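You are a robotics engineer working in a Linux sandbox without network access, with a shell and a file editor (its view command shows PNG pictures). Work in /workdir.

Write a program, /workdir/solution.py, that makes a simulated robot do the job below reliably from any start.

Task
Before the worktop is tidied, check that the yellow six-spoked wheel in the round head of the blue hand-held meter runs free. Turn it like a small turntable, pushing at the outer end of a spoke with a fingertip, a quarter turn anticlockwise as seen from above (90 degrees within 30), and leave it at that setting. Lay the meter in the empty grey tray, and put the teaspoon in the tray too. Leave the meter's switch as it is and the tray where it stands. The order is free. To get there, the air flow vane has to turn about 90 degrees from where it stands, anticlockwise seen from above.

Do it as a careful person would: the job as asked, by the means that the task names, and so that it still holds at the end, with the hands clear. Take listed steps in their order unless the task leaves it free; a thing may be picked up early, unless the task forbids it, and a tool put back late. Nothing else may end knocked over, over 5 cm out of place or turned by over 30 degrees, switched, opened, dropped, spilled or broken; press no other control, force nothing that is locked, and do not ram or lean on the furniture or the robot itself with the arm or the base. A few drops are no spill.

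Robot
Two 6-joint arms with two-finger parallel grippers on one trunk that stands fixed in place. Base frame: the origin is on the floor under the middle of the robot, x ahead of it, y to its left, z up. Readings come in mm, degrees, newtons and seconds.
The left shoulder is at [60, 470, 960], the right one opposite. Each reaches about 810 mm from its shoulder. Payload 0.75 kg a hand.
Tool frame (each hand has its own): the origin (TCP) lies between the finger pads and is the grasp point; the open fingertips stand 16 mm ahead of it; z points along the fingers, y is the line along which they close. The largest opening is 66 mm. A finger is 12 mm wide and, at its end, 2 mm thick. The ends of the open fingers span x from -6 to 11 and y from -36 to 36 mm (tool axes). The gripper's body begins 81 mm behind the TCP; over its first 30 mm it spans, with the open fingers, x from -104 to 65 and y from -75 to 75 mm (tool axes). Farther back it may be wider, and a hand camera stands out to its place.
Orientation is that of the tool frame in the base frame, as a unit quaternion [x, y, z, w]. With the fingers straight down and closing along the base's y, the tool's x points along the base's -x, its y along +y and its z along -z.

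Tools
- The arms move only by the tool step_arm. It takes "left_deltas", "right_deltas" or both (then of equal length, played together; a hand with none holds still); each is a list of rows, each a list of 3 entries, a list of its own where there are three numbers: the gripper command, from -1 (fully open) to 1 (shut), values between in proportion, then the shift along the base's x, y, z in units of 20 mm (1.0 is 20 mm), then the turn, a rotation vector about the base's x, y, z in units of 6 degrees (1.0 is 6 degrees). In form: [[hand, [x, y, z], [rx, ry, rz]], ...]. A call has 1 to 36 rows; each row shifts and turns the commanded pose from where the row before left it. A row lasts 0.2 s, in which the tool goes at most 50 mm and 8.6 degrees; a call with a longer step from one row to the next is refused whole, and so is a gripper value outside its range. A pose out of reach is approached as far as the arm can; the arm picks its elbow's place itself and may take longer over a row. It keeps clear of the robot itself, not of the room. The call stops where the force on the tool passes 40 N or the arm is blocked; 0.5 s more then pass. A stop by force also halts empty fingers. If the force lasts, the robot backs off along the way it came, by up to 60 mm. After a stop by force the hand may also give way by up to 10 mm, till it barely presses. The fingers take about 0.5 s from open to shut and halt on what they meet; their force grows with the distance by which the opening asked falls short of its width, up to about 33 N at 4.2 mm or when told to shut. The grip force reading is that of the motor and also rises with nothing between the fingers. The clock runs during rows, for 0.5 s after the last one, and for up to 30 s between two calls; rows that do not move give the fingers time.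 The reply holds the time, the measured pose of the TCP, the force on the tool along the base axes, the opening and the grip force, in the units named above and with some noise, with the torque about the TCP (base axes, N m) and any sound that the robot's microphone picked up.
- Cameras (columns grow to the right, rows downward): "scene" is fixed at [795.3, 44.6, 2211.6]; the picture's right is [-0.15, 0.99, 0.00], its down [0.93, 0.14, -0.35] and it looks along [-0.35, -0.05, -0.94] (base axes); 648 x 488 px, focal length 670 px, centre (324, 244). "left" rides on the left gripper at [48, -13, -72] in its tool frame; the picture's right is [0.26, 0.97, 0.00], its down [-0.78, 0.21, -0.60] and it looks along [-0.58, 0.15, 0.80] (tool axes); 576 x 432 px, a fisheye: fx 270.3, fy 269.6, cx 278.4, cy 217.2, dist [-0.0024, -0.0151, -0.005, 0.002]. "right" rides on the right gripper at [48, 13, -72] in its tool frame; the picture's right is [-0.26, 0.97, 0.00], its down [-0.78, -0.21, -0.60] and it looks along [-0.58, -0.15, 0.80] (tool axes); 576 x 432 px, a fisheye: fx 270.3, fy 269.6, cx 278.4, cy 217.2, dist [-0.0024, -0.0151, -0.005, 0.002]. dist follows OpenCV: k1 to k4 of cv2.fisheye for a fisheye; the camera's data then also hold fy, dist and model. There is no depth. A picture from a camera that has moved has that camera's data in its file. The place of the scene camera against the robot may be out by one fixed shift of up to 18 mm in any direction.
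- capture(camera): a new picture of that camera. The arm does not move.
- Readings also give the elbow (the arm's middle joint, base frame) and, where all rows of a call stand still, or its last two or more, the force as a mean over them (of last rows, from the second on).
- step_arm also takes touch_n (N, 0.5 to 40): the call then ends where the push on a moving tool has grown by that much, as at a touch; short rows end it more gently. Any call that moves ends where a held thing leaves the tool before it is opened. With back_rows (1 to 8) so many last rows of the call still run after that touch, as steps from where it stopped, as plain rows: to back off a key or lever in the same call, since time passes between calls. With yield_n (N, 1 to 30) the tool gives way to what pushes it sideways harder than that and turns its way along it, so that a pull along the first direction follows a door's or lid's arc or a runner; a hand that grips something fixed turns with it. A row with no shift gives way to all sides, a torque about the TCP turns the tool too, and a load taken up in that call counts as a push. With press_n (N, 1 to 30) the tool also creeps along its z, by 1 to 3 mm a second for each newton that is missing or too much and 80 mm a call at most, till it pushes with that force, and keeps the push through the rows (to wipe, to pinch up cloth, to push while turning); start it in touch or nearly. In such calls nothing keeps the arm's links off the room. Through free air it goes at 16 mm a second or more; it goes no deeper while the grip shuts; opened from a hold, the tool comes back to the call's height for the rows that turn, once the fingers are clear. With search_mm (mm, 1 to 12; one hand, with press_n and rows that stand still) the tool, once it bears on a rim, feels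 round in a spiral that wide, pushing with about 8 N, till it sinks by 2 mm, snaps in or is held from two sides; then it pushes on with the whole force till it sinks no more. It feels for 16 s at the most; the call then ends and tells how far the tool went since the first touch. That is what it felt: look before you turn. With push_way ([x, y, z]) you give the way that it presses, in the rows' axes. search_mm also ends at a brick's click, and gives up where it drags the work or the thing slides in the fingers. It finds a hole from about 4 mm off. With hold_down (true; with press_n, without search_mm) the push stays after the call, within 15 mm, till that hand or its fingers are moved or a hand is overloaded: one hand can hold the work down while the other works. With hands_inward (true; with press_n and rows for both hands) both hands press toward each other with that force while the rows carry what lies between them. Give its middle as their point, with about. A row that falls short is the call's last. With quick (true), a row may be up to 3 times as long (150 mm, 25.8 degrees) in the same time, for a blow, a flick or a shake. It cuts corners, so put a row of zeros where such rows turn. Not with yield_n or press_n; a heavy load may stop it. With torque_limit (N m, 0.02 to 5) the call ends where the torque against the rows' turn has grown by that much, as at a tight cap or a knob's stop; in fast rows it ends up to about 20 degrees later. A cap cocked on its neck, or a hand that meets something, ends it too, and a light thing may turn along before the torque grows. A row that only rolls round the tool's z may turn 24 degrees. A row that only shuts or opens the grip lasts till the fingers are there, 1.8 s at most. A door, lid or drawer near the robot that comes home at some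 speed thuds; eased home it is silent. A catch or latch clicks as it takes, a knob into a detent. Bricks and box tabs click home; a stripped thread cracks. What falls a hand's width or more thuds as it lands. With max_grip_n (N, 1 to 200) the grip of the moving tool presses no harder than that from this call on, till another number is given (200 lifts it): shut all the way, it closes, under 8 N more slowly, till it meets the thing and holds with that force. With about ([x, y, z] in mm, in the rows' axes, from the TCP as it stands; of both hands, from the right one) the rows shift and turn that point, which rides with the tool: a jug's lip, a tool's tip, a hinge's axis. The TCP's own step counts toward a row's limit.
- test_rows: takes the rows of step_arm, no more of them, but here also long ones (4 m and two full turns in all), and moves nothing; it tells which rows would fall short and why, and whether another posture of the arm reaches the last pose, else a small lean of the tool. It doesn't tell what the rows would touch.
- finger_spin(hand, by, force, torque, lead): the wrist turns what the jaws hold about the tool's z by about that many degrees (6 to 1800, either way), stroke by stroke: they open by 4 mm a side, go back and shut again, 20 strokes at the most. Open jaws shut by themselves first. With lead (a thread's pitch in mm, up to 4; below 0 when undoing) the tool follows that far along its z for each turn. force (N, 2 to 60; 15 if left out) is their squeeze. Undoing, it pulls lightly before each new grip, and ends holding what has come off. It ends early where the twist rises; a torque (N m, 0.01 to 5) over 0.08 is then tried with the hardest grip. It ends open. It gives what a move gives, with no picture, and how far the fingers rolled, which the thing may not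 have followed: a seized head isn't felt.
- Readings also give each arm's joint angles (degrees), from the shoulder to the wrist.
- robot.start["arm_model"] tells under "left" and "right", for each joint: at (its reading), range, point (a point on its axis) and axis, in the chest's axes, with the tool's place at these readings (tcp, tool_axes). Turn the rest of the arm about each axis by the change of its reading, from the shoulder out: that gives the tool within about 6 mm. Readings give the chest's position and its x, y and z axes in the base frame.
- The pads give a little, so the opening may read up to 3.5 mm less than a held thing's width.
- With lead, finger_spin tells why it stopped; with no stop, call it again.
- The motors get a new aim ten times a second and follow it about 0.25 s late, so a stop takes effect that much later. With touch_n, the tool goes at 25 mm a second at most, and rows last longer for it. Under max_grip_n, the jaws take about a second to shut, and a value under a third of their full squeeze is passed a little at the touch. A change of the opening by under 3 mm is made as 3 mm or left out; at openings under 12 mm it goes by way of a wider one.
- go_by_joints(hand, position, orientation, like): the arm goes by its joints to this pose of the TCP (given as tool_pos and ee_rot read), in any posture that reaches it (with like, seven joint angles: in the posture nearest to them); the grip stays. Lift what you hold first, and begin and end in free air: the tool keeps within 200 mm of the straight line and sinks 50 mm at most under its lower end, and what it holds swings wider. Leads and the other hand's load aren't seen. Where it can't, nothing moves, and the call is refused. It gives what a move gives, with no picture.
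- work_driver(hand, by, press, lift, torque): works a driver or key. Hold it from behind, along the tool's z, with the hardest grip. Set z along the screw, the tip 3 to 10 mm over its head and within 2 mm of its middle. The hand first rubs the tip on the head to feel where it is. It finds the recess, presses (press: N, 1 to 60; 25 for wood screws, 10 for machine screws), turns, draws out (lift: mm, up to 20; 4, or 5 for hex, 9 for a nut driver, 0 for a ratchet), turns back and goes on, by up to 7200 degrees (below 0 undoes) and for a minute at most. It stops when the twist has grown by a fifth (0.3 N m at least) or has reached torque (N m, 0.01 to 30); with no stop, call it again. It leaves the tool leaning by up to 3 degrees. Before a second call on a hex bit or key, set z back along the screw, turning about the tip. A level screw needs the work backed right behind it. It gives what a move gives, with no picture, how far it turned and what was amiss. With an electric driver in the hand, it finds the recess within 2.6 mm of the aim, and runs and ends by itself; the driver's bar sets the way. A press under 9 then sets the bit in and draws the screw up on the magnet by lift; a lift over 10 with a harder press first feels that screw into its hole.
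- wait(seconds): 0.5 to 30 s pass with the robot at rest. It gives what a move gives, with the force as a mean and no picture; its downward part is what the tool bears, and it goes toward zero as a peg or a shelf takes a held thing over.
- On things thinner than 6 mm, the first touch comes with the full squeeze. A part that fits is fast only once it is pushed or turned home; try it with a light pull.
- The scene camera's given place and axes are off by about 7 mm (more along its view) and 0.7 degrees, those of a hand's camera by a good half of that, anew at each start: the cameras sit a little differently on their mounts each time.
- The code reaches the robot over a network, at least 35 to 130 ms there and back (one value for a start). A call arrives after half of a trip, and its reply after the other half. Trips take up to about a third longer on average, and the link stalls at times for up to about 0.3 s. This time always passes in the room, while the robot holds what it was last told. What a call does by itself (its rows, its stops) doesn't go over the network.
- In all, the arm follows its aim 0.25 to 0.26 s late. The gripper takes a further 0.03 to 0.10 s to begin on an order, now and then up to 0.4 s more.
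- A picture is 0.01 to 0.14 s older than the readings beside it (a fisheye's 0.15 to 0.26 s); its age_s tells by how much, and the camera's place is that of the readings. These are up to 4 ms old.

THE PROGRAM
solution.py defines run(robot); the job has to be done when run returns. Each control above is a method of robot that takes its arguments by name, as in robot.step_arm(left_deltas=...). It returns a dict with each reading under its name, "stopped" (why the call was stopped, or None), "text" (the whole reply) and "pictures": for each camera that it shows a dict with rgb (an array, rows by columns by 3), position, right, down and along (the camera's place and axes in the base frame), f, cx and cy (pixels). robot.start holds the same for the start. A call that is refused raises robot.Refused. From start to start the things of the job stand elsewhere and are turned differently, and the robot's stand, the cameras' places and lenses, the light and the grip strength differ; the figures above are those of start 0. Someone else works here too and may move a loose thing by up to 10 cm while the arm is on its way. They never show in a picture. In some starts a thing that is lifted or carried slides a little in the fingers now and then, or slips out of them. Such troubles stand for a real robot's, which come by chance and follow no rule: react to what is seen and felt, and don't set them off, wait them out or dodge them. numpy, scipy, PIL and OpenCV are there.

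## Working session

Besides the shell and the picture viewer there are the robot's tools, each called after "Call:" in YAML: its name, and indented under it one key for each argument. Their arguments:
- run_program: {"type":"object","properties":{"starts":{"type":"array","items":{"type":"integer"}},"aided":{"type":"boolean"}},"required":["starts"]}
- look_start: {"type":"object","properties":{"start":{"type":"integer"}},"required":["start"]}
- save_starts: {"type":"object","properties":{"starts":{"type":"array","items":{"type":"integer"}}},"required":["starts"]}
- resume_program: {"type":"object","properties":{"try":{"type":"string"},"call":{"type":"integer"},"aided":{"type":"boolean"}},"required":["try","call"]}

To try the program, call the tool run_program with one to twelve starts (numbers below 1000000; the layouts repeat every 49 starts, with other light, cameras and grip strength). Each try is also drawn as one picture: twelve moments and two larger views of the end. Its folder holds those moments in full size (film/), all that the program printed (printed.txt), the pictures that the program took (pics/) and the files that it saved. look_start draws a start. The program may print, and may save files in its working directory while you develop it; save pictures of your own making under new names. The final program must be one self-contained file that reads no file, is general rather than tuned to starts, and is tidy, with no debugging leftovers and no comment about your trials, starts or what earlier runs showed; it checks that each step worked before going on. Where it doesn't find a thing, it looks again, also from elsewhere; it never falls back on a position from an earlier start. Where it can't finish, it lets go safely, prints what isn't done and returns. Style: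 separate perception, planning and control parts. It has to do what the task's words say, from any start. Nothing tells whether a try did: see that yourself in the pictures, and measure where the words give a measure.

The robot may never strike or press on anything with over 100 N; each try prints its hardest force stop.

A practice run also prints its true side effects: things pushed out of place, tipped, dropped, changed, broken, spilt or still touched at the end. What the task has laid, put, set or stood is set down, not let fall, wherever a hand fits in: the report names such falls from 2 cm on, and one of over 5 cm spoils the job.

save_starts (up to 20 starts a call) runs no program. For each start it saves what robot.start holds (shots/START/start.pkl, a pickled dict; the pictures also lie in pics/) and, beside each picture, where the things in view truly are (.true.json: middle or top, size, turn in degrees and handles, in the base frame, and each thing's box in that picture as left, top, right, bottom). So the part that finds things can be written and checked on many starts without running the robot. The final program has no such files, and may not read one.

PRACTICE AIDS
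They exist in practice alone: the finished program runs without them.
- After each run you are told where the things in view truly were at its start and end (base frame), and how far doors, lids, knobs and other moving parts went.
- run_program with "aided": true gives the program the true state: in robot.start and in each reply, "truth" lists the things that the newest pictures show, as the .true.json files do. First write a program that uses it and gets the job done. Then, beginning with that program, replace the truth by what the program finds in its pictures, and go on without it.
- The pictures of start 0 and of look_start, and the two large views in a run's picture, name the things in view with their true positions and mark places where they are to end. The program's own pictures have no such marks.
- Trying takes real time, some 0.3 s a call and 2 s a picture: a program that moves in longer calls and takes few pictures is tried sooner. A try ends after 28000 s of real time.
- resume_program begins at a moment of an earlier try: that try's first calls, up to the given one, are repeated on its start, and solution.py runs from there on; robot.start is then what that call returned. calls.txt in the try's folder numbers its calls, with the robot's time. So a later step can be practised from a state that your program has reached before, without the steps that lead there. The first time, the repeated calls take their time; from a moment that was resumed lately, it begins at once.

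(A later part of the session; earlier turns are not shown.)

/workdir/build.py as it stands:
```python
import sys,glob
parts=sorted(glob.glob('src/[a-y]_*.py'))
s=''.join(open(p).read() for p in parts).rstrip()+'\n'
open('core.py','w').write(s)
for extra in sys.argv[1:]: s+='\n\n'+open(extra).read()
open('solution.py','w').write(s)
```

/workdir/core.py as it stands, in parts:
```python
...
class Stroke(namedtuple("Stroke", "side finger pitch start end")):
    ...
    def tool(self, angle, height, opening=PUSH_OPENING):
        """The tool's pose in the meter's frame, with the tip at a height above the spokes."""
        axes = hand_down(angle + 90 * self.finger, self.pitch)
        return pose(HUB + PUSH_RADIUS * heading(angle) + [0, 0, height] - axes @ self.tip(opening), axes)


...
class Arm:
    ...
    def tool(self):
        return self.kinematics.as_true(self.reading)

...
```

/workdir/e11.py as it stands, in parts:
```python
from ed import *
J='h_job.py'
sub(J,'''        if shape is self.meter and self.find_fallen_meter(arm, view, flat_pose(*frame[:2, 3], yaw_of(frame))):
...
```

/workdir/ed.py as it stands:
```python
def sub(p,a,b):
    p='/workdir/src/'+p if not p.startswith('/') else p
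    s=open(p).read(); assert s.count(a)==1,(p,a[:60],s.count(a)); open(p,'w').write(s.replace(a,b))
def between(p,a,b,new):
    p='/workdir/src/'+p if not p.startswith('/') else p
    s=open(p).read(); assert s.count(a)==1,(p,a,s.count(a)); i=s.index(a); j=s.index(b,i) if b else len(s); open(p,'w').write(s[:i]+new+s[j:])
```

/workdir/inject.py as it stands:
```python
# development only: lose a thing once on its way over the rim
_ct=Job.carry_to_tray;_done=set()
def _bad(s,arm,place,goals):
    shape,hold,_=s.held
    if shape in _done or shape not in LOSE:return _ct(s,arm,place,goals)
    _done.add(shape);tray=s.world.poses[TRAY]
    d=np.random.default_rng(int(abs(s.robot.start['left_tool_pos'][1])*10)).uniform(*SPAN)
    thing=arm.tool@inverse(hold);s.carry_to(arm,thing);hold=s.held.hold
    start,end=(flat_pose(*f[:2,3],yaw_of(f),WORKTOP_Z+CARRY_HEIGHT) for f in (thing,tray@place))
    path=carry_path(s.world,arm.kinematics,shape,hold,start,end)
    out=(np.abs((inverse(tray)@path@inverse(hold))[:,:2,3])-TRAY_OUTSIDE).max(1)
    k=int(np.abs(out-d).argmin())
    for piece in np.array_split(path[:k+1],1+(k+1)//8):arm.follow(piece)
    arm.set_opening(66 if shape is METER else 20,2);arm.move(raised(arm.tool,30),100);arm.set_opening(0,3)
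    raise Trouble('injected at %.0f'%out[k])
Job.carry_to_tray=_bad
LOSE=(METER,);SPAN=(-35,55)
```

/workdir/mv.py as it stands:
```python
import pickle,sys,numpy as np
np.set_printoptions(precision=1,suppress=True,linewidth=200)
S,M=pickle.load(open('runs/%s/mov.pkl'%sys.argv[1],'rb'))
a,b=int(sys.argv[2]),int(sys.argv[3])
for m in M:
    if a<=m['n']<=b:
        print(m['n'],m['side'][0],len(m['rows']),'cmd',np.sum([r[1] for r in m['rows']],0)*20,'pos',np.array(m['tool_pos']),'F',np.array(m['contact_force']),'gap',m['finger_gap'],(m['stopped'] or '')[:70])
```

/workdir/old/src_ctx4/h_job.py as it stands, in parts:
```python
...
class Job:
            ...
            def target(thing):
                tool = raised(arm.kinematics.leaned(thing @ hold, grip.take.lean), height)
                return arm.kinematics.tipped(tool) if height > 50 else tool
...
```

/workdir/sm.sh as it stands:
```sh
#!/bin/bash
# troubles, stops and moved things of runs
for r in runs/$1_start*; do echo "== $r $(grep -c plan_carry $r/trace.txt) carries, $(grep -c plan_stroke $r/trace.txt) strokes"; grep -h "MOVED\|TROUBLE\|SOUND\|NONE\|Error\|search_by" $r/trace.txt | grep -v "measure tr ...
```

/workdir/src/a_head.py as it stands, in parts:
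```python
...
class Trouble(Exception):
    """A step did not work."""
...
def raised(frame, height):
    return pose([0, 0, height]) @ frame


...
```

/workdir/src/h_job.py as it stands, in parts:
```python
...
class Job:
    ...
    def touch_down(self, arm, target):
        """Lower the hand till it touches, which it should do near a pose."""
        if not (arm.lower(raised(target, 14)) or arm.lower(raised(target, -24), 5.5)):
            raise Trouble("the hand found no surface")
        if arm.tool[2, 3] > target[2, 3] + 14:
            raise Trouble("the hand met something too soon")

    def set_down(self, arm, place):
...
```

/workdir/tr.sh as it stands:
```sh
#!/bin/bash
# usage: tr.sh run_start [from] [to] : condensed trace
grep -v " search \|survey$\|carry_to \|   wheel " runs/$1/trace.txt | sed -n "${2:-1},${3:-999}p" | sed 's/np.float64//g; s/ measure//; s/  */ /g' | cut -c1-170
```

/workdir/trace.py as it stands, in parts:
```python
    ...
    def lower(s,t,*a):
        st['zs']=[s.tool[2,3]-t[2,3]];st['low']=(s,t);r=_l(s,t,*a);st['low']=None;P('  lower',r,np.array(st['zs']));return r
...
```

Call:
run_program:
  starts: [1,2,3,4,5,9]
  aided: true

```text
start 1: the program ran to its end; ended at 380 s after 251 calls; force stops 0; side effects: none; picture: runs/025_start1/film.png
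truly, at the start (base frame, mm): air flow vane middle [493.0, 223.0, 925.0], turned to -0.0 degrees (shut 0.0, open 360.0); air flow meter middle [494.0, 284.0, 929.0], turned 179.0 degrees; door kit tray top [393.0, 61.0, 918.0], turned -12.0 degrees; teaspoon middle [389.0, -128.0, 922.0], turned 109.0 degrees; air flow meter switch middle [494.0, 344.0, 956.0], turned to -0.0 degrees (shut 0.0, open 50.0); door kit tray middle [393.0, 61.0, 935.0], turned -12.0 degrees; oak knob middle [555.0, 360.0, 929.0], turned -90.0 degrees; first wood screw middle [600.0, 260.0, 973.0], slid to -0.0 (shut 0.0, open 20.0); driver battery release key middle [611.0, 464.0, 951.0], turned to -0.0 degrees (shut 0.0, open 14.0); battery pack middle [608.0, 521.0, 951.0], turned -85.0 degrees; second wood screw middle [600.0, 160.0, 973.0], slid to -0.0 (shut 0.0, open 20.0); fixing rail middle [600.0, 160.0, 938.0], turned -90.0 degrees; first panel cam middle [585.0, -170.0, 933.0], turned to 0.0 degrees (shut 0.0, open 180.0); third wood screw middle [600.0, 60.0, 953.0], slid to 20.5 (shut 0.0, open 20.0); first standing dowel middle [660.0, -110.0, 946.0], slid to 0.0 (shut 0.0, open 11.0); cordless driver trigger middle [724.0, 499.0, 951.0], slid to -0.0 (shut 0.0, open 7.0)
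truly, at the end (base frame, mm): air flow vane middle [341.0, 97.0, 929.0], turned to 85.0 degrees (shut 0.0, open 360.0); air flow meter middle [401.0, 84.0, 933.0], turned 77.0 degrees; door kit tray top [393.0, 61.0, 918.0], turned -12.0 degrees; teaspoon middle [362.0, 15.0, 926.0], turned -26.0 degrees; moisture meter switch middle [597.0, -525.0, 956.0], turned to -0.0 degrees (shut 0.0, open 50.0); oak knob middle [555.0, 360.0, 929.0], turned -90.0 degrees; moisture meter middle [638.0, -531.0, 929.0], turned -98.0 degrees
truly, parts that move: air flow vane turns from 0 (shut) to 360 (open) degrees: -0 at the start, -0 to 85 on the way, 85 at the end; air flow meter switch turns from 0 (shut) to 50 (open) degrees: -0 at the start, -0 to -0 on the way, -0 at the end; first wood screw slides from 0 (shut) to 20 (open) mm: -0 at the start, -0 to -0 on the way, -0 at the end; driver battery release key turns from 0 (shut) to 14 (open) degrees: -0 at the start, -0 to -0 on the way, -0 at the end; second wood screw slides from 0 (shut) to 20 (open) mm: -0 at the start, -0 to -0 on the way, -0 at the end; first panel cam turns from 0 (shut) to 180 (open) degrees: 0 at the start, 0 to 0 on the way, 0 at the end; third wood screw slides from 0 (shut) to 20 (open) mm: 20.5 at the start, 20.5 to 20.5 on the way, 20.5 at the end; first standing dowel slides from 0 (shut) to 11 (open) mm: 0 at the start, 0 to 0 on the way, 0 at the end
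Trouble: injected at 42.
Trouble: the teaspoon was lost from sight.
Trouble: the hand met something too soon.
t 380 calls 251 wheel 84.5

start 2: the program ran to its end; ended at 284 s after 193 calls; force stops 0; side effects: none; picture: runs/025_start2/film.png
truly, at the start (base frame, mm): air flow vane middle [351.0, 248.0, 925.0], turned to -0.0 degrees (shut 0.0, open 360.0); air flow meter middle [408.0, 270.0, 929.0], turned 110.0 degrees; door kit tray top [397.0, 4.0, 918.0], turned 81.0 degrees; teaspoon middle [346.0, -301.0, 922.0], turned 31.0 degrees; door kit tray middle [397.0, 4.0, 935.0], turned 81.0 degrees; air flow meter switch middle [464.0, 290.0, 956.0], turned to -0.0 degrees (shut 0.0, open 50.0); first wood screw middle [600.0, 210.0, 973.0], slid to -0.0 (shut 0.0, open 20.0); oak knob middle [555.0, 310.0, 929.0], turned -90.0 degrees; second wood screw middle [600.0, 110.0, 973.0], slid to -0.0 (shut 0.0, open 20.0); third wood screw middle [600.0, 10.0, 953.0], slid to 20.5 (shut 0.0, open 20.0); first panel cam middle [585.0, -220.0, 933.0], turned to 0.0 degrees (shut 0.0, open 180.0); fixing rail middle [600.0, 110.0, 938.0], turned -90.0 degrees; driver battery release key middle [611.0, 413.0, 951.0], turned to -0.0 degrees (shut 0.0, open 14.0); first standing dowel middle [660.0, -160.0, 946.0], slid to 0.0 (shut 0.0, open 11.0); drawer side panel middle [620.0, -280.0, 924.0], turned -90.0 degrees; second panel cam middle [585.0, -340.0, 933.0], turned to 0.0 degrees (shut 0.0, open 180.0)
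truly, at the end (base frame, mm): air flow vane middle [411.0, -59.0, 929.0], turned to 92.9 degrees (shut 0.0, open 360.0); air flow meter middle [423.0, 1.0, 933.0], turned 169.0 degrees; door kit tray top [397.0, 5.0, 918.0], turned 81.0 degrees; teaspoon middle [357.0, 9.0, 926.0], turned 83.0 degrees; moisture meter switch middle [597.0, -576.0, 956.0], turned to -0.0 degrees (shut 0.0, open 50.0); battery pack middle [608.0, 471.0, 951.0], turned -85.0 degrees; moisture meter middle [637.0, -581.0, 929.0], turned -98.0 degrees; driver battery release key middle [611.0, 413.0, 951.0], turned to -0.0 degrees (shut 0.0, open 14.0); second panel cam middle [585.0, -340.0, 933.0], turned to 0.0 degrees (shut 0.0, open 180.0)
truly, parts that move: air flow vane turns from 0 (shut) to 360 (open) degrees: -0 at the start, -0 to 92.9 on the way, 92.9 at the end; air flow meter switch turns from 0 (shut) to 50 (open) degrees: -0 at the start, -0 to 0.1 on the way, -0 at the end; first wood screw slides from 0 (shut) to 20 (open) mm: -0 at the start, -0 to -0 on the way, -0 at the end; second wood screw slides from 0 (shut) to 20 (open) mm: -0 at the start, -0 to -0 on the way, -0 at the end; third wood screw slides from 0 (shut) to 20 (open) mm: 20.5 at the start, 20.5 to 20.5 on the way, 20.5 at the end; first panel cam turns from 0 (shut) to 180 (open) degrees: 0 at the start, 0 to 0 on the way, 0 at the end; driver battery release key turns from 0 (shut) to 14 (open) degrees: -0 at the start, -0 to -0 on the way, -0 at the end; first standing dowel slides from 0 (shut) to 11 (open) mm: 0 at the start, 0 to 0 on the way, 0 at the end
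Trouble: injected at -25.
Trouble: the teaspoon was lost from sight.
t 284 calls 193 wheel 93.1

start 3: the program ran to its end; ended at 245 s after 166 calls; force stops 0; side effects: none; picture: runs/025_start3/film.png
truly, at the start (base frame, mm): air flow vane middle [491.0, 141.0, 925.0], turned to -0.0 degrees (shut 0.0, open 360.0); air flow meter middle [486.0, 202.0, 929.0], turned -176.0 degrees; door kit tray top [363.0, -56.0, 918.0], turned 60.0 degrees; teaspoon middle [414.0, -257.0, 922.0], turned -146.0 degrees; door kit tray middle [363.0, -56.0, 935.0], turned 60.0 degrees; air flow meter switch middle [482.0, 262.0, 956.0], turned to -0.0 degrees (shut 0.0, open 50.0); second wood screw middle [600.0, 160.0, 973.0], slid to -0.0 (shut 0.0, open 20.0); first wood screw middle [600.0, 260.0, 973.0], slid to -0.0 (shut 0.0, open 20.0); fixing rail middle [600.0, 160.0, 938.0], turned -90.0 degrees; third wood screw middle [600.0, 60.0, 953.0], slid to 20.5 (shut 0.0, open 20.0); oak knob middle [555.0, 360.0, 929.0], turned -90.0 degrees; first panel cam middle [585.0, -170.0, 933.0], turned to 0.0 degrees (shut 0.0, open 180.0); drawer side panel middle [620.0, -230.0, 924.0], turned -90.0 degrees; first standing dowel middle [660.0, -110.0, 946.0], slid to 0.0 (shut 0.0, open 11.0); cross screwdriver middle [700.0, 140.0, 929.0], turned -87.0 degrees
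truly, at the end (base frame, mm): air flow vane middle [318.0, -107.0, 929.0], turned to 85.9 degrees (shut 0.0, open 360.0); air flow meter middle [347.0, -53.0, 933.0], turned 152.0 degrees; door kit tray top [363.0, -56.0, 918.0], turned 60.0 degrees; teaspoon middle [391.0, -77.0, 926.0], turned -131.0 degrees; cabinet leg middle [580.0, 680.0, 955.0], turned -90.0 degrees; moisture meter switch middle [597.0, -526.0, 956.0], turned to -0.0 degrees (shut 0.0, open 50.0); battery pack middle [608.0, 521.0, 951.0], turned -85.0 degrees; driver battery release key middle [611.0, 463.0, 951.0], turned to -0.0 degrees (shut 0.0, open 14.0); oak knob middle [555.0, 360.0, 929.0], turned -90.0 degrees; moisture meter middle [637.0, -531.0, 929.0], turned -98.0 degrees
truly, parts that move: air flow vane turns from 0 (shut) to 360 (open) degrees: -0 at the start, -0 to 86.2 on the way, 85.9 at the end; air flow meter switch turns from 0 (shut) to 50 (open) degrees: -0 at the start, -0 to 0.1 on the way, -0 at the end; second wood screw slides from 0 (shut) to 20 (open) mm: -0 at the start, -0 to -0 on the way, -0 at the end; first wood screw slides from 0 (shut) to 20 (open) mm: -0 at the start, -0 to -0 on the way, -0 at the end; third wood screw slides from 0 (shut) to 20 (open) mm: 20.5 at the start, 20.5 to 20.5 on the way, 20.5 at the end; first panel cam turns from 0 (shut) to 180 (open) degrees: 0 at the start, 0 to 0 on the way, 0 at the end; first standing dowel slides from 0 (shut) to 11 (open) mm: 0 at the start, 0 to 0 on the way, 0 at the end; driver battery release key turns from 0 (shut) to 14 (open) degrees: -0 at the start, -0 to -0 on the way, -0 at the end
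Trouble: stopped in row 7 (left hand): the held thing left the tool; the commanded pose is now the measured one.
t 245 calls 166 wheel 85.9

start 4: the program ran to its end; ended at 295 s after 200 calls; force stops 0; side effects: none; picture: runs/025_start4/film.png
truly, at the start (base frame, mm): air flow vane middle [393.0, 203.0, 925.0], turned to -0.0 degrees (shut 0.0, open 360.0); air flow meter middle [453.0, 195.0, 929.0], turned 83.0 degrees; door kit tray top [394.0, 51.0, 918.0], turned 1.0 degrees; teaspoon middle [497.0, -191.0, 922.0], turned 126.0 degrees; door kit tray middle [394.0, 51.0, 935.0], turned 1.0 degrees; air flow meter switch middle [513.0, 188.0, 956.0], turned to -0.0 degrees (shut 0.0, open 50.0); second wood screw middle [650.0, 160.0, 973.0], slid to -0.0 (shut 0.0, open 20.0); first wood screw middle [650.0, 260.0, 973.0], slid to -0.0 (shut 0.0, open 20.0); fixing rail middle [650.0, 160.0, 938.0], turned -90.0 degrees; oak knob middle [605.0, 360.0, 929.0], turned -90.0 degrees; third wood screw middle [650.0, 60.0, 953.0], slid to 20.5 (shut 0.0, open 20.0); first panel cam middle [635.0, -170.0, 933.0], turned to 0.0 degrees (shut 0.0, open 180.0)
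truly, at the end (base frame, mm): air flow vane middle [336.0, 84.0, 929.0], turned to 85.0 degrees (shut 0.0, open 360.0); air flow meter middle [397.0, 85.0, 933.0], turned 91.0 degrees; door kit tray top [393.0, 53.0, 918.0], turned -2.0 degrees; teaspoon middle [385.0, 19.0, 926.0], turned 178.0 degrees; moisture meter switch middle [647.0, -525.0, 956.0], turned to -0.0 degrees (shut 0.0, open 50.0)
truly, parts that move: air flow vane turns from 0 (shut) to 360 (open) degrees: -0 at the start, -0 to 85 on the way, 85 at the end; air flow meter switch turns from 0 (shut) to 50 (open) degrees: -0 at the start, -0 to -0 on the way, -0 at the end; second wood screw slides from 0 (shut) to 20 (open) mm: -0 at the start, -0 to -0 on the way, -0 at the end; first wood screw slides from 0 (shut) to 20 (open) mm: -0 at the start, -0 to -0 on the way, -0 at the end; third wood screw slides from 0 (shut) to 20 (open) mm: 20.5 at the start, 20.5 to 20.5 on the way, 20.5 at the end; first panel cam turns from 0 (shut) to 180 (open) degrees: 0 at the start, 0 to 0 on the way, 0 at the end; moisture meter switch turns from 0 (shut) to 50 (open) degrees: -0 at the start, -0 to -0 on the way, -0 at the end; driver battery release key turns from 0 (shut) to 14 (open) degrees: -0 at the start, -0 to -0 on the way, -0 at the end
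Trouble: injected at 45.
Trouble: the hand met something too soon.
t 294 calls 200 wheel 83.2

start 5: the program ran to its end; ended at 308 s after 204 calls; force stops 0; side effects: none; picture: runs/025_start5/film.png
truly, at the start (base frame, mm): air flow vane middle [366.0, 236.0, 925.0], turned to -0.0 degrees (shut 0.0, open 360.0); air flow meter middle [388.0, 179.0, 929.0], turned 21.0 degrees; door kit tray top [390.0, -51.0, 918.0], turned 93.0 degrees; teaspoon middle [465.0, -245.0, 922.0], turned 15.0 degrees; air flow meter switch middle [410.0, 123.0, 956.0], turned to -0.0 degrees (shut 0.0, open 50.0); door kit tray middle [390.0, -51.0, 935.0], turned 93.0 degrees; second wood screw middle [650.0, 110.0, 973.0], slid to -0.0 (shut 0.0, open 20.0); first panel cam middle [635.0, -220.0, 933.0], turned to 0.0 degrees (shut 0.0, open 180.0); third wood screw middle [650.0, 10.0, 953.0], slid to 20.5 (shut 0.0, open 20.0); first wood screw middle [650.0, 210.0, 973.0], slid to -0.0 (shut 0.0, open 20.0); fixing rail middle [650.0, 110.0, 938.0], turned -90.0 degrees; oak knob middle [605.0, 310.0, 929.0], turned -90.0 degrees
truly, at the end (base frame, mm): air flow vane middle [370.0, -96.0, 929.0], turned to 83.1 degrees (shut 0.0, open 360.0); air flow meter middle [368.0, -35.0, 933.0], turned -178.0 degrees; door kit tray top [389.0, -49.0, 918.0], turned 92.0 degrees; teaspoon middle [417.0, -44.0, 926.0], turned -89.0 degrees; moisture meter switch middle [647.0, -576.0, 956.0], turned to -0.0 degrees (shut 0.0, open 50.0)
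truly, parts that move: air flow vane turns from 0 (shut) to 360 (open) degrees: -0 at the start, -2.8 to 85.9 on the way, 83.1 at the end; air flow meter switch turns from 0 (shut) to 50 (open) degrees: -0 at the start, -0 to 0.2 on the way, -0 at the end; second wood screw slides from 0 (shut) to 20 (open) mm: -0 at the start, -0 to -0 on the way, -0 at the end; first panel cam turns from 0 (shut) to 180 (open) degrees: 0 at the start, 0 to 0 on the way, 0 at the end; third wood screw slides from 0 (shut) to 20 (open) mm: 20.5 at the start, 20.5 to 20.5 on the way, 20.5 at the end; first wood screw slides from 0 (shut) to 20 (open) mm: -0 at the start, -0 to -0 on the way, -0 at the end; driver battery release key turns from 0 (shut) to 14 (open) degrees: -0 at the start, -0 to -0 on the way, -0 at the end; moisture meter switch turns from 0 (shut) to 50 (open) degrees: -0 at the start, -0 to -0 on the way, -0 at the end
Trouble: injected at 35.
Trouble: the teaspoon was lost from sight.
t 308 calls 204 wheel 82.8

start 9: the program ran to its end; ended at 260 s after 188 calls; force stops 0; side effects: none; picture: runs/025_start9/film.png
truly, at the start (base frame, mm): air flow vane middle [503.0, 220.0, 925.0], turned to -0.0 degrees (shut 0.0, open 360.0); air flow meter middle [444.0, 236.0, 929.0], turned -105.0 degrees; door kit tray top [426.0, -13.0, 918.0], turned 61.0 degrees; teaspoon middle [509.0, -241.0, 922.0], turned 65.0 degrees; door kit tray middle [426.0, -13.0, 935.0], turned 61.0 degrees; screw carton middle [650.0, 700.0, 942.0], turned -82.0 degrees; cabinet leg middle [630.0, 580.0, 955.0], turned -90.0 degrees; air flow meter switch middle [386.0, 252.0, 956.0], turned to -0.0 degrees (shut 0.0, open 50.0); second wood screw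 middle [650.0, 60.0, 973.0], slid to -0.0 (shut 0.0, open 20.0); first panel cam middle [635.0, -270.0, 933.0], turned to 0.0 degrees (shut 0.0, open 180.0); fixing rail middle [650.0, 60.0, 938.0], turned -90.0 degrees
truly, at the end (base frame, mm): air flow vane middle [382.0, -58.0, 929.0], turned to 104.1 degrees (shut 0.0, open 360.0); air flow meter middle [417.0, -8.0, 933.0], turned 144.0 degrees; door kit tray top [425.0, -13.0, 918.0], turned 61.0 degrees; teaspoon middle [453.0, -49.0, 926.0], turned -128.0 degrees; cabinet leg middle [630.0, 580.0, 955.0], turned -90.0 degrees; moisture meter switch middle [647.0, -625.0, 956.0], turned to -0.0 degrees (shut 0.0, open 50.0)
truly, parts that move: air flow vane turns from 0 (shut) to 360 (open) degrees: -0 at the start, -0 to 104.1 on the way, 104.1 at the end; air flow meter switch turns from 0 (shut) to 50 (open) degrees: -0 at the start, -0 to -0 on the way, -0 at the end; second wood screw slides from 0 (shut) to 20 (open) mm: -0 at the start, -0 to -0 on the way, -0 at the end; first panel cam turns from 0 (shut) to 180 (open) degrees: 0 at the start, 0 to 0 on the way, 0 at the end; driver battery release key turns from 0 (shut) to 14 (open) degrees: -0 at the start, -0 to -0 on the way, -0 at the end; cordless driver trigger slides from 0 (shut) to 7 (open) mm: -0 at the start, -0 to -0 on the way, -0 at the end; driver chuck turns from 0 (shut) to 360 (open) degrees: -0 at the start, -0 to -0 on the way, -0 at the end; first wood screw slides from 0 (shut) to 20 (open) mm: -0 at the start, -0 to -0 on the way, -0 at the end
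Trouble: injected at 5.
t 260 calls 188 wheel 104.5
```

```bash
cd /workdir && ./sm.sh 025 170 30
```

```text
== runs/025_start1 5 carries, 1 strokes
117.5 #84 TROUBLE injected at 42
209.4 #138 MOVED teaspoon [-45. -80. 0.]
209.4 #139 measure teaspoon 6 0 NONE TRUE [ 344. -208. 922.] 112 t18
209.4 #139 TROUBLE the teaspoon was lost from sight
264.6 #177 TROUBLE the hand met something too soon
== runs/025_start2 4 carries, 1 strokes
113.2 #79 TROUBLE injected at -25
207.1 #139 MOVED teaspoon [ 26. -71. 0.]
207.1 #140 measure teaspoon 6 0.02 NONE TRUE [ 372. -372. 922.] 39 t18
207.1 #140 TROUBLE the teaspoon was lost from sight
== runs/025_start3 3 carries, 1 strokes
101.2 #70 TROUBLE stopped in row 7 (left hand): the held thing left the tool; the commanded pose is now the measured one
== runs/025_start4 4 carries, 1 strokes
111.6 #77 TROUBLE injected at 45
141.9 #94 MOVED door kit tray [ 0. -2. 0.]
144.3 #96 MOVED door kit tray [ 0. -2. 0.]
145.6 #97 MOVED door kit tray [-1. -3. 0.]
146.8 #98 MOVED door kit tray [ 0. -3. 0.]
164.1 #112 MOVED door kit tray [0. 4. 0.]
165.6 #113 MOVED door kit tray [0. 2. 0.]
170.8 #117 MOVED door kit tray [0. 5. 0.]
216.0 #148 TROUBLE the hand met something too soon
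== runs/025_start5 4 carries, 1 strokes
121.3 #82 TROUBLE injected at 35
233.2 #153 MOVED teaspoon [-76. 31. 0.]
233.2 #154 measure teaspoon 6 0 NONE TRUE [ 389. -214. 922.] 14 t5
233.2 #154 TROUBLE the teaspoon was lost from sight
== runs/025_start9 3 carries, 1 strokes
112.4 #86 TROUBLE injected at 5
```

```bash
cd /workdir && ./tr.sh 025_start1 | sed -n '/209.4 #139 TROUBLE/,/#186/p' | head -50; echo; ./tr.sh 025_start4 | sed -n '/TROUBLE injected/,/#152/p' | head -80
```

```text
209.4 #139 TROUBLE the teaspoon was lost from sight
214.9 #142 stow teaspoon
220.0 #144 teaspoon 30 0.89 [ 342.3 -207.3 915. ] y113 t0.0 TRUE [ 344. -208. 922.] 112 t18
220.0 #144 plan_carry right 0.53 hold [-14.4 -0. 17.5] y180 p12 place [358.8 36.1 918. ] y-11 t0.0 rel [20. 42. 3.] y180 t0.0
220.0 #144 check_tray right
222.8 #146 tray 30 0.38 [ 8 36 18 22] 0.88 [387.2 67.4 911.5] y169 t2.3 TRUE [393. 61. 935.] -12 t0
222.8 #146 meter 30 0.6 [40 55 29 8] 0.97 [393. 93.9 922.8] y169 t1.9 spoke 55.3 TRUE [401. 84. 933.] 167 t0 w85.0
222.8 #146 pick right teaspoon 
226.2 #148 teaspoon 30 0.82 [ 344.8 -206.5 915. ] y113 t0.0 TRUE [ 344. -208. 922.] 112 t18
230.4 #151 teaspoon 6 0.69 [ 344.9 -206.4 915. ] y112 t0.0 TRUE [ 344. -208. 922.] 112 t18
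235.5 #155 lower False [17.6 12.3 7.3 4.1 -0.8]
241.6 #160 lower True [37.2 29.5 23.8 23.1 23.6 23.5]
241.6 #160 touch_down [ 0.7 -0.2 -0.5] F[-3.5 -3.3 4.2] slack 205
243.7 #162 check_hold gap 5.9 hold [-14.4 -0. 17.5] y180 p12.0 thing [ 345.3 -206.4 914.4] y112 t0.6 slack 205
245.9 #163 miss 5 [-0.4 -0.9 -1.8]
245.9 #164 check_hold gap 5.9 hold [-14.4 -0. 17.5] y180 p12.0 thing [ 344.7 -207.4 967.1] y112 t0.4 slack 178
248.2 #165 miss 6 [-0.3 -0. -5.7]
250.4 #166 miss 6 [ 0.9 0.1 -3.9]
252.9 #167 miss 6 [ 0.4 0.4 -4.1]
252.9 #168 check_hold gap 5.9 hold [-14.4 -0. 17.5] y180 p12.0 thing [361.9 39. 973.2] y-11 t11.0 slack 32
252.9 #168 tray 6 [ 1 0 0 11] 0.46 NONE TRUE [393. 61. 935.] -12 t0
252.9 #168 set_down right 
262.1 #175 lower False [40.7 31.3 27.7 24.2 15.1 10.8 5.1 -1.4]
264.6 #177 lower True [36.6 36.5 39.7]
264.6 #177 TROUBLE the hand met something too soon
266.4 #178 miss 4 [0.1 2. 2.2]
266.4 #179 check_hold gap 5.9 hold [-14.4 -0. 17.5] y180 p12.0 thing [361.7 45.7 978.6] y-11 t14.0 slack 35
269.1 #180 miss 6 [ 0.7 -0.4 4.1]
271.4 #181 miss 6 [0.3 0.2 4.2]
273.6 #182 miss 6 [-0.4 0. 2. ]
273.6 #182 set_down right 
282.5 #189 lower False [42. 31.3 23.4 18.2 14.4 9.5 4.3 0.1]
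288.9 #194 lower True [38.1 30.5 24.7 23.4 23.3 23.4]
288.9 #194 touch_down [-1.2 1. -0.6] F[-4.3 -3.7 11.7] slack 206
302.8 #201 stow teaspoon
307.9 #203 teaspoon 30 0.94 [ 332.7 -208.2 915. ] y141 t0.0 TRUE [ 336. -211. 922.] 138 t13
307.9 #203 plan_carry right 0.48 hold [-37.2 -0. 15.8] y0 p-12 place [360.6 35.6 918. ] y-11 t0.0 rel [20. 42. 3.] y180 t0.0
307.9 #203 check_tray right
310.6 #205 tray 30 0.41 [ 8 38 19 21] 0.89 [387.5 69.2 910.9] y169 t1.7 TRUE [393. 61. 935.] -12 t0
310.6 #205 meter 30 0.58 [40 43 26 6] 0.97 [392.7 94.3 922.9] y169 t2.3 spoke 54.7 TRUE [401. 84. 933.] 167 t0 w85.0
310.6 #205 pick right teaspoon 
315.8 #207 teaspoon 30 0.65 [ 339.7 -213.8 915. ] y141 t0.0 TRUE [ 336. -211. 922.] 138 t13
320.1 #210 teaspoon 6 0.38 [ 338.2 -212.7 915. ] y140 t0.0 TRUE [ 336. -211. 922.] 138 t13
324.0 #213 lower False [16.1 10.3 6.1 2.4]
330.3 #218 lower True [40.4 32.5 26.2 24.1 24.2 24.2]
330.3 #218 touch_down [-0.3 0.7 0.2] F[-1.6 -2.9 12. ] slack 183
332.3 #220 check_hold gap 7.1 hold [-37.2 -0. 15.8] y0 p-12.0 thing [ 336.3 -213.4 915.1] y140 t0.0 slack 184
334.4 #221 miss 5 [ 1.3 1.2 -0.7]
334.4 #222 check_hold gap 7.1 hold [-37.2 -0. 15.8] y0 p-12.0 thing [ 337.6 -212.3 968.2] y140 t0.3 slack 158
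337.2 #223 miss 8 [-0.1 1.6 -6.9]

111.6 #77 TROUBLE injected at 45
115.0 #79 stow meter
121.8 #82 meter 30 0.92 [40 78 44 29] 0.98 [445.3 164.1 914.7] y175 t0.7 spoke -5.0 TRUE [446. 169. 929.] 175 t0 w85.0
121.8 #82 plan_carry left 0.68 hold [-8.6 -0. 24.5] y0 p12 place [398.3 95.7 918. ] y-179 t0.0 rel [ 0. -24. 3.] y-0 t0.0
121.8 #82 check_tray left
128.8 #84 tray 30 0.47 [22 12 18 15] 0.81 [390.5 41.5 914. ] y-179 t2.5 TRUE [394. 51. 935.] 1 t0
128.8 #84 pick left meter 
131.9 #86 meter 30 0.65 [40 40 24 11] 0.98 [444.6 166.5 920.7] y174 t1.8 spoke 55.1 TRUE [446. 169. 929.] 175 t0 w85.0
136.0 #89 meter 6 [40 28 18 8] 0.95 [443.3 162.3 914.3] y174 t0.2 spoke 55.0 TRUE [446. 169. 929.] 175 t0 w85.0
137.6 #91 meter 6 [40 25 16 6] 0.95 [443.3 162.7 915.1] y174 t0.3 spoke 55.0 TRUE [446. 169. 929.] 175 t0 w85.0
141.9 #94 MOVED door kit tray [ 0. -2. 0.]
144.3 #96 MOVED door kit tray [ 0. -2. 0.]
145.6 #97 MOVED door kit tray [-1. -3. 0.]
146.8 #98 MOVED door kit tray [ 0. -3. 0.]
146.8 #98 lower False [32.2 29. 23.9 18.6 12.8 9. 4.4 -0.4]
148.8 #100 meter 4 [32 29 19 8] 0.96 [443.7 161.6 915.1] y174 t0.2 spoke 55.0 TRUE [446. 169. 929.] 175 t0 w85.0
148.8 #100 check_hold gap 54.2 hold [-8.1 0.1 22.4] y0 p12.0 thing [443.7 161.6 915.1] y174 t0.2 slack 119
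151.2 #101 miss 5 [-0.3 0.3 -0.6]
151.2 #102 meter 4 [32 18 12 8] 0.77 [443.1 161.9 974.6] y174 t0.5 spoke 54.6 TRUE [445. 169. 988.] 175 t1 w85.0
151.2 #102 check_hold gap 54.2 hold [-8.2 0.1 22.3] y0 p12.0 thing [443.1 161.9 974.6] y174 t0.5 slack 93
153.5 #103 miss 5 [-0.1 0.3 -6.5]
153.5 #104 meter 4 [32 29 16 8] 0.92 [392.6 72.6 968.4] y-180 t1.2 spoke 55.1 TRUE [396. 81. 982.] -179 t2 w85.0
153.5 #104 check_hold gap 54.2 hold [-8.1 0.1 22.4] y0 p12.1 thing [392.6 72.6 968.4] y-180 t1.2 slack 63
153.5 #104 tray 6 [0 6 1 0] 0.58 NONE TRUE [393. 39. 935.] -1 t0
153.5 #104 set_down left 
162.7 #111 lower False [36.4 27.6 22.4 18.1 14.5 5.9 3.1 1. ]
164.1 #112 MOVED door kit tray [0. 4. 0.]
165.6 #113 MOVED door kit tray [0. 2. 0.]
169.0 #116 lower True [39. 31.7 27. 25.1 25. 25.2]
169.0 #116 touch_down [0. 0.2 1.2] F[-2.7 6.2 1.9] slack 87
170.8 #117 MOVED door kit tray [0. 5. 0.]
175.9 #120 check_tray left
179.8 #123 tray 30 0.46 [17 16 17 23] 0.90 [391.2 41.7 910.8] y178 t1.7 TRUE [392. 52. 935.] -2 t0
179.8 #123 meter 30 0.86 [40 78 45 33] 0.98 [394.5 79.6 922.8] y-179 t0.9 spoke 55.0 TRUE [397. 84. 933.] -179 t0 w85.0
184.0 #125 stow teaspoon
189.5 #128 teaspoon 30 0.92 [ 497. -187.3 915. ] y124 t0.0 TRUE [ 497. -191. 922.] 126 t0
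189.5 #128 plan_carry right 0.92 hold [-22.2 -0. 15.8] y0 p-12 place [390.5 10.4 918. ] y-2 t0.0 rel [ 0. 36. 3.] y180 t0.0
189.5 #128 check_tray right
192.5 #130 tray 30 0.38 [13 29 23 18] 0.77 [398.4 64.2 901.6] y177 t1.4 TRUE [392. 52. 935.] -2 t0
192.5 #130 meter 30 0.37 [40 20 15 0] 0.96 [403.6 96.9 923. ] y-180 t4.0 spoke 53.5 TRUE [397. 84. 933.] -179 t0 w85.0
192.5 #130 pick right teaspoon 
199.0 #133 teaspoon 30 0.72 [ 493.9 -191.9 915. ] y125 t0.0 TRUE [ 497. -191. 922.] 126 t0
203.2 #136 teaspoon 6 0.67 [ 496.6 -192.7 915. ] y126 t0.0 TRUE [ 497. -191. 922.] 126 t0
204.6 #138 teaspoon 6 0.66 [ 500.2 -197. 915. ] y125 t0.0 TRUE [ 497. -191. 922.] 126 t0
206.1 #140 teaspoon 6 0.68 [ 501. -198.4 915. ] y126 t0.0 TRUE [ 497. -191. 922.] 126 t0
216.0 #148 lower True [18.8 17.1 11.7 5.3 4. 4.1 4.1 4. 3.7]
216.0 #148 TROUBLE the hand met something too soon
222.7 #152 stow teaspoon
```

```bash
cd /workdir && python mv.py 025_start1 168 178; ./tr.sh 025_start2 | sed -n '/TROUBLE injected/,/stow teaspoon/p' | head -40;  ./tr.sh 025_start3 | sed -n '/#6[0-9] /,/stow teaspoon/p' | head -50
```

```text
169 r 4 cmd [ -0.4  -1.5 -10.1] pos [346.8  39.  982.8] F [ -9.6 -19.6  -5.1] gap 5.9 
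170 r 4 cmd [ 0.2  0.3 -5.5] pos [346.8  39.4 979.2] F [-4.2 -9.4 -1. ] gap 5.9 
171 r 3 cmd [-0.2 -0.4 -5.6] pos [346.7  38.4 975.7] F [2.1 3.6 6.7] gap 5.9 
172 r 3 cmd [-0.4  0.1 -4.8] pos [346.3  38.3 966.6] F [ -6.5 -14.4  -2.4] gap 5.9 
173 r 3 cmd [ 0.1 -0.4 -5. ] pos [346.   37.5 962.3] F [-10.9 -23.2  -6. ] gap 5.9 
174 r 3 cmd [-0.4  0.6 -5.4] pos [345.5  38.2 956.6] F [ -9.4 -20.3  -4.4] gap 5.9 
175 r 3 cmd [ 1.6 -0.5 -5.1] pos [346.2  39.7 950.1] F [-10.  -19.1  -4. ] gap 5.9 
176 r 4 cmd [-0.2  0.8 20.5] pos [346.4  40.8 950. ] F [10.4 24.7  1.7] gap 5.9 
177 r 2 cmd [0.  0.  5.2] pos [346.3  39.9 953.2] F [ 5.5 10.8 -4. ] gap 5.9 
178 r 6 cmd [ 0.1  1.2 42.1] pos [346.8  44.2 997.6] F [ 9.2 18.   0.4] gap 5.9 
113.2 #79 TROUBLE injected at -25
116.8 #81 stow meter
124.9 #84 meter 30 0.58 [40 50 25 14] 0.98 [409.8 59.7 937. ] y-114 t14.8 spoke 3.2 TRUE [410. 49. 954.] -114 t14 w92.9
124.9 #84 plan_carry left 0.73 hold [-9.7 -0. 25. ] y180 p20 place [370.4 11.3 918. ] y-99 t0.0 rel [-0. 18. 3.] y180 t0.0
124.9 #84 check_tray left
131.3 #86 tray 30 0.44 [11 44 10 19] 0.81 [396.4 13.5 911. ] y82 t3.9 TRUE [397. 4. 935.] 81 t0
131.3 #86 pick left meter 
135.8 #89 meter 30 0.73 [40 50 36 27] 0.99 [416.4 55. 938.9] y-113 t13.8 spoke 2.6 TRUE [410. 49. 954.] -114 t14 w92.9
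139.9 #92 meter 6 [40 42 35 27] 1.00 [414.1 55.8 938.8] y-113 t13.9 spoke 2.8 TRUE [410. 49. 954.] -114 t14 w92.9
141.5 #94 meter 6 [40 43 35 27] 1.00 [414. 56.1 939. ] y-113 t13.9 spoke 2.9 TRUE [410. 49. 954.] -114 t14 w92.9
152.4 #102 lower False [32.9 35. 30.4 22. 16.8 12.4 6.7 4.5 -0.3]
154.4 #103 MOVED air flow meter [ 3. -1. 0.]
154.4 #104 meter 4 [39 5 27 26] 1.00 [415.1 55.3 939.3] y-112 t13.7 TRUE [413. 48. 954.] -114 t14 w92.9
154.4 #104 check_hold gap 55.6 hold [-9.5 -1.8 22.6] y178 p19.8 thing [415.1 55.3 939.3] y-112 t13.7 slack 38
156.3 #105 miss 3 [ 0.8 0.7 -3.7]
156.3 #106 meter 4 [39 5 27 26] 1.00 [415.9 56.3 971.3] y-112 t0.7 TRUE [414. 53. 984.] -113 t4 w92.9
156.3 #106 check_hold gap 55.6 hold [-9.4 -1.8 22.6] y178 p20.1 thing [415.9 56.3 971.3] y-112 t0.7 slack 50
158.4 #107 miss 3 [-0.3 -0.6 -3.8]
158.4 #108 meter 4 [39 5 24 23] 0.94 [387.2 10. 970.9] y-98 t0.7 TRUE [385. 6. 984.] -100 t3 w92.9
158.4 #108 check_hold gap 55.6 hold [-9.8 -1.8 22.7] y178 p20.0 thing [387.2 10. 970.9] y-98 t0.7 slack 53
158.4 #108 tray 6 [ 0 11 2 0] 0.72 [402.8 8.6 913.8] y82 t1.9 TRUE [397. 4. 935.] 81 t0
160.2 #110 meter 4 [39 5 25 24] 0.96 [424.5 4. 962.4] y-99 t3.9 TRUE [421. 0. 976.] -100 t4 w92.9
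160.2 #110 check_hold gap 55.6 hold [-10.5 -1.8 23.2] y178 p19.9 thing [424.5 4. 962.4] y-99 t3.9 slack 39
160.2 #110 tray 6 [0 5 3 0] 0.62 NONE TRUE [397. 4. 935.] 81 t0
160.2 #110 set_down left 
169.6 #117 lower False [30.2 28.3 24.6 16.6 13.6 6.9 2.9 -3.1]
174.7 #121 lower True [34.9 30.6 26.3 25.3 25.3]
174.7 #121 touch_down [ 0.3 -1.3 1.3] F[-5.1 4.6 1.3] slack 43
181.8 #125 check_tray left
185.9 #128 tray 30 0.42 [24 41 12 21] 0.95 [401.3 5.5 917. ] y82 t2.1 TRUE [397. 4. 935.] 81 t0
185.9 #128 meter 30 0.78 [40 62 42 24] 0.99 [429.6 6.2 921.7] y-100 t2.5 spoke 2.7 TRUE [422. -1. 933.] -101 t0 w92.9
190.2 #130 stow teaspoon
 87.5 #60 meter 6 [40 43 35 27] 1.00 [486.2 202.5 915.1] y-89 t0.2 spoke 55.6 TRUE [486. 202. 929.] -86 t0 w85.9
 96.3 #67 lower False [38.5 31.2 24.1 19.7 15.3 10. 4.9 -0.3]
 98.3 #69 meter 4 [40 0 26 26] 0.99 [486.3 202.1 915.3] y-89 t0.2 TRUE [487. 202. 929.] -85 t0 w85.9
 98.3 #69 check_hold gap 54.3 hold [-10.1 -0.2 23.1] y-180 p19.8 thing [486.3 202.1 915.3] y-89 t0.2 slack 112
101.2 #70 STOP stopped in row 7 (left hand): the held thing left the tool; the commanded pose is now thed one F [ 5.5 -1.7 2.1] gap 0.0
101.2 #70 TROUBLE stopped in row 7 (left hand): the held thing left the tool; the commanded pose is now thed one
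108.8 #74 stow meter
115.6 #77 meter 30 0.82 [40 56 36 16] 0.99 [487.9 202.1 917. ] y-87 t0.6 spoke 55.5 TRUE [487. 201. 929.] -84 t0 w85.9
115.6 #77 plan_carry left 0.61 hold [-29.2 -0. 22.8] y0 p-12 place [348.4 -39.6 918. ] y-120 t0.0 rel [ 0. 18. 3.] y180 t0.0
115.6 #77 check_tray left
124.1 #80 tray 30 0.45 [11 45 5 24] 0.91 [366.3 -56.2 914.5] y58 t1.0 TRUE [363. -56. 935.] 60 t0
124.1 #80 pick left meter 
131.3 #83 meter 30 0.77 [40 56 28 11] 1.00 [485.6 201.3 914. ] y-87 t0.2 spoke 55.9 TRUE [487. 201. 929.] -84 t0 w85.9
135.2 #86 meter 6 [40 39 22 7] 1.00 [485.4 201.2 914.3] y-88 t0.5 spoke -4.2 TRUE [487. 201. 929.] -84 t0 w85.9
142.7 #92 lower False [32. 25.5 20.3 14.6 10.9 6.3 2.5]
144.6 #94 meter 4 [40 19 16 5] 1.00 [485.1 201.4 914.6] y-88 t0.5 spoke -4.3 TRUE [487. 201. 929.] -84 t0 w85.9
144.6 #94 check_hold gap 54.3 hold [-28.6 0.5 24.5] y0 p-11.7 thing [485.1 201.4 914.6] y-88 t0.5 slack 102
146.8 #95 miss 5 [ 0.1 1.1 -2.1]
146.8 #96 meter 4 [40 3 8 5] 0.69 [484.8 202.6 966.8] y-88 t0.9 TRUE [486. 202. 981.] -85 t1 w85.9
146.8 #96 check_hold gap 54.3 hold [-28.6 0.5 24.5] y-0 p-11.9 thing [484.8 202.6 966.8] y-88 t0.9 slack 81
149.5 #97 miss 7 [ 0.3 -0. -5.7]
151.7 #98 miss 6 [ 1.5 0.4 -0.6]
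151.7 #99 meter 4 [40 19 16 5] 1.00 [358.2 -52.7 981. ] y-123 t16.7 spoke 55.6 TRUE [354. -53. 997.] -120 t16 w85.9
151.7 #99 check_hold gap 54.3 hold [-28.6 0.4 24.8] y0 p-11.6 thing [358.2 -52.7 981. ] y-123 t16.7 slack 35
151.7 #99 tray 6 [ 3 17 0 16] 0.88 [365.7 -58.1 910.9] y58 t2.4 TRUE [363. -56. 935.] 60 t0
153.2 #101 meter 4 [40 19 16 5] 1.00 [351.6 -52.9 971.1] y-122 t14.6 spoke 55.6 TRUE [347. -54. 982.] -120 t15 w85.9
153.2 #101 check_hold gap 54.3 hold [-28.6 0.4 24.8] y0 p-11.6 thing [351.6 -52.9 971.1] y-122 t14.6 slack 37
153.2 #101 tray 6 [ 3 16 0 15] 0.87 [362. -59.3 915.4] y58 t0.2 TRUE [363. -56. 935.] 60 t0
153.2 #101 set_down left 
160.9 #107 lower False [37.9 26.3 20.9 15.1 10.3 5.9 1.1]
165.9 #111 lower True [39.1 31.1 31. 30.9 31. ]
165.9 #111 touch_down [ 1.1 -0.5 7. ] F[-9. 13.6 -0.9] slack 37
172.5 #115 check_tray left
178.7 #118 tray 30 0.4 [13 45 7 24] 0.92 [361.9 -59.6 918.4] y58 t1.7 TRUE [363. -56. 935.] 60 t0
178.7 #118 meter 30 0.62 [40 35 20 12] 0.98 [350.2 -54.5 919.6] y-121 t1.7 spoke 55.5 TRUE [347. -53. 933.] -118 t0 w85.9
182.9 #120 stow teaspoon
```

```bash
cd /workdir && grep -H "injected" runs/024_start*/trace.txt; cat > e12.py <<'EOF'
from ed import *
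sub('h_job.py','''        if not (arm.lower(raised(target, 14)) or arm.lower(raised(target, -24), 5.5)):
            raise Trouble("the hand found no surface")
        if arm.tool[2, 3] > target[2, 3] + 14:
            raise Trouble("the hand met something too soon")
''','''        for _ in range(2):  # A joint that reverses can stall the hand for a moment.
            if not (arm.lower(raised(target, 14)) or arm.lower(raised(target, -24), 5.5)):
                raise Trouble("the hand found no surface")
            if arm.tool[2, 3] < target[2, 3] + 14:
                return
        raise Trouble("the hand met something too soon")
''')
EOF
python e12.py; sed -i 's/SPAN=(-35,55)/SPAN=(-18,22)/' inject.py; python build.py trace.py inject.py
```

```text
runs/024_start20/trace.txt:105.0 #78 TROUBLE injected
runs/024_start20/trace.txt:666.0 #370 TROUBLE injected
runs/024_start3/trace.txt:117.3 #83 TROUBLE injected
runs/024_start3/trace.txt:485.6 #275 TROUBLE injected
runs/024_start33/trace.txt:115.3 #82 TROUBLE injected
runs/024_start33/trace.txt:633.6 #352 TROUBLE injected
```

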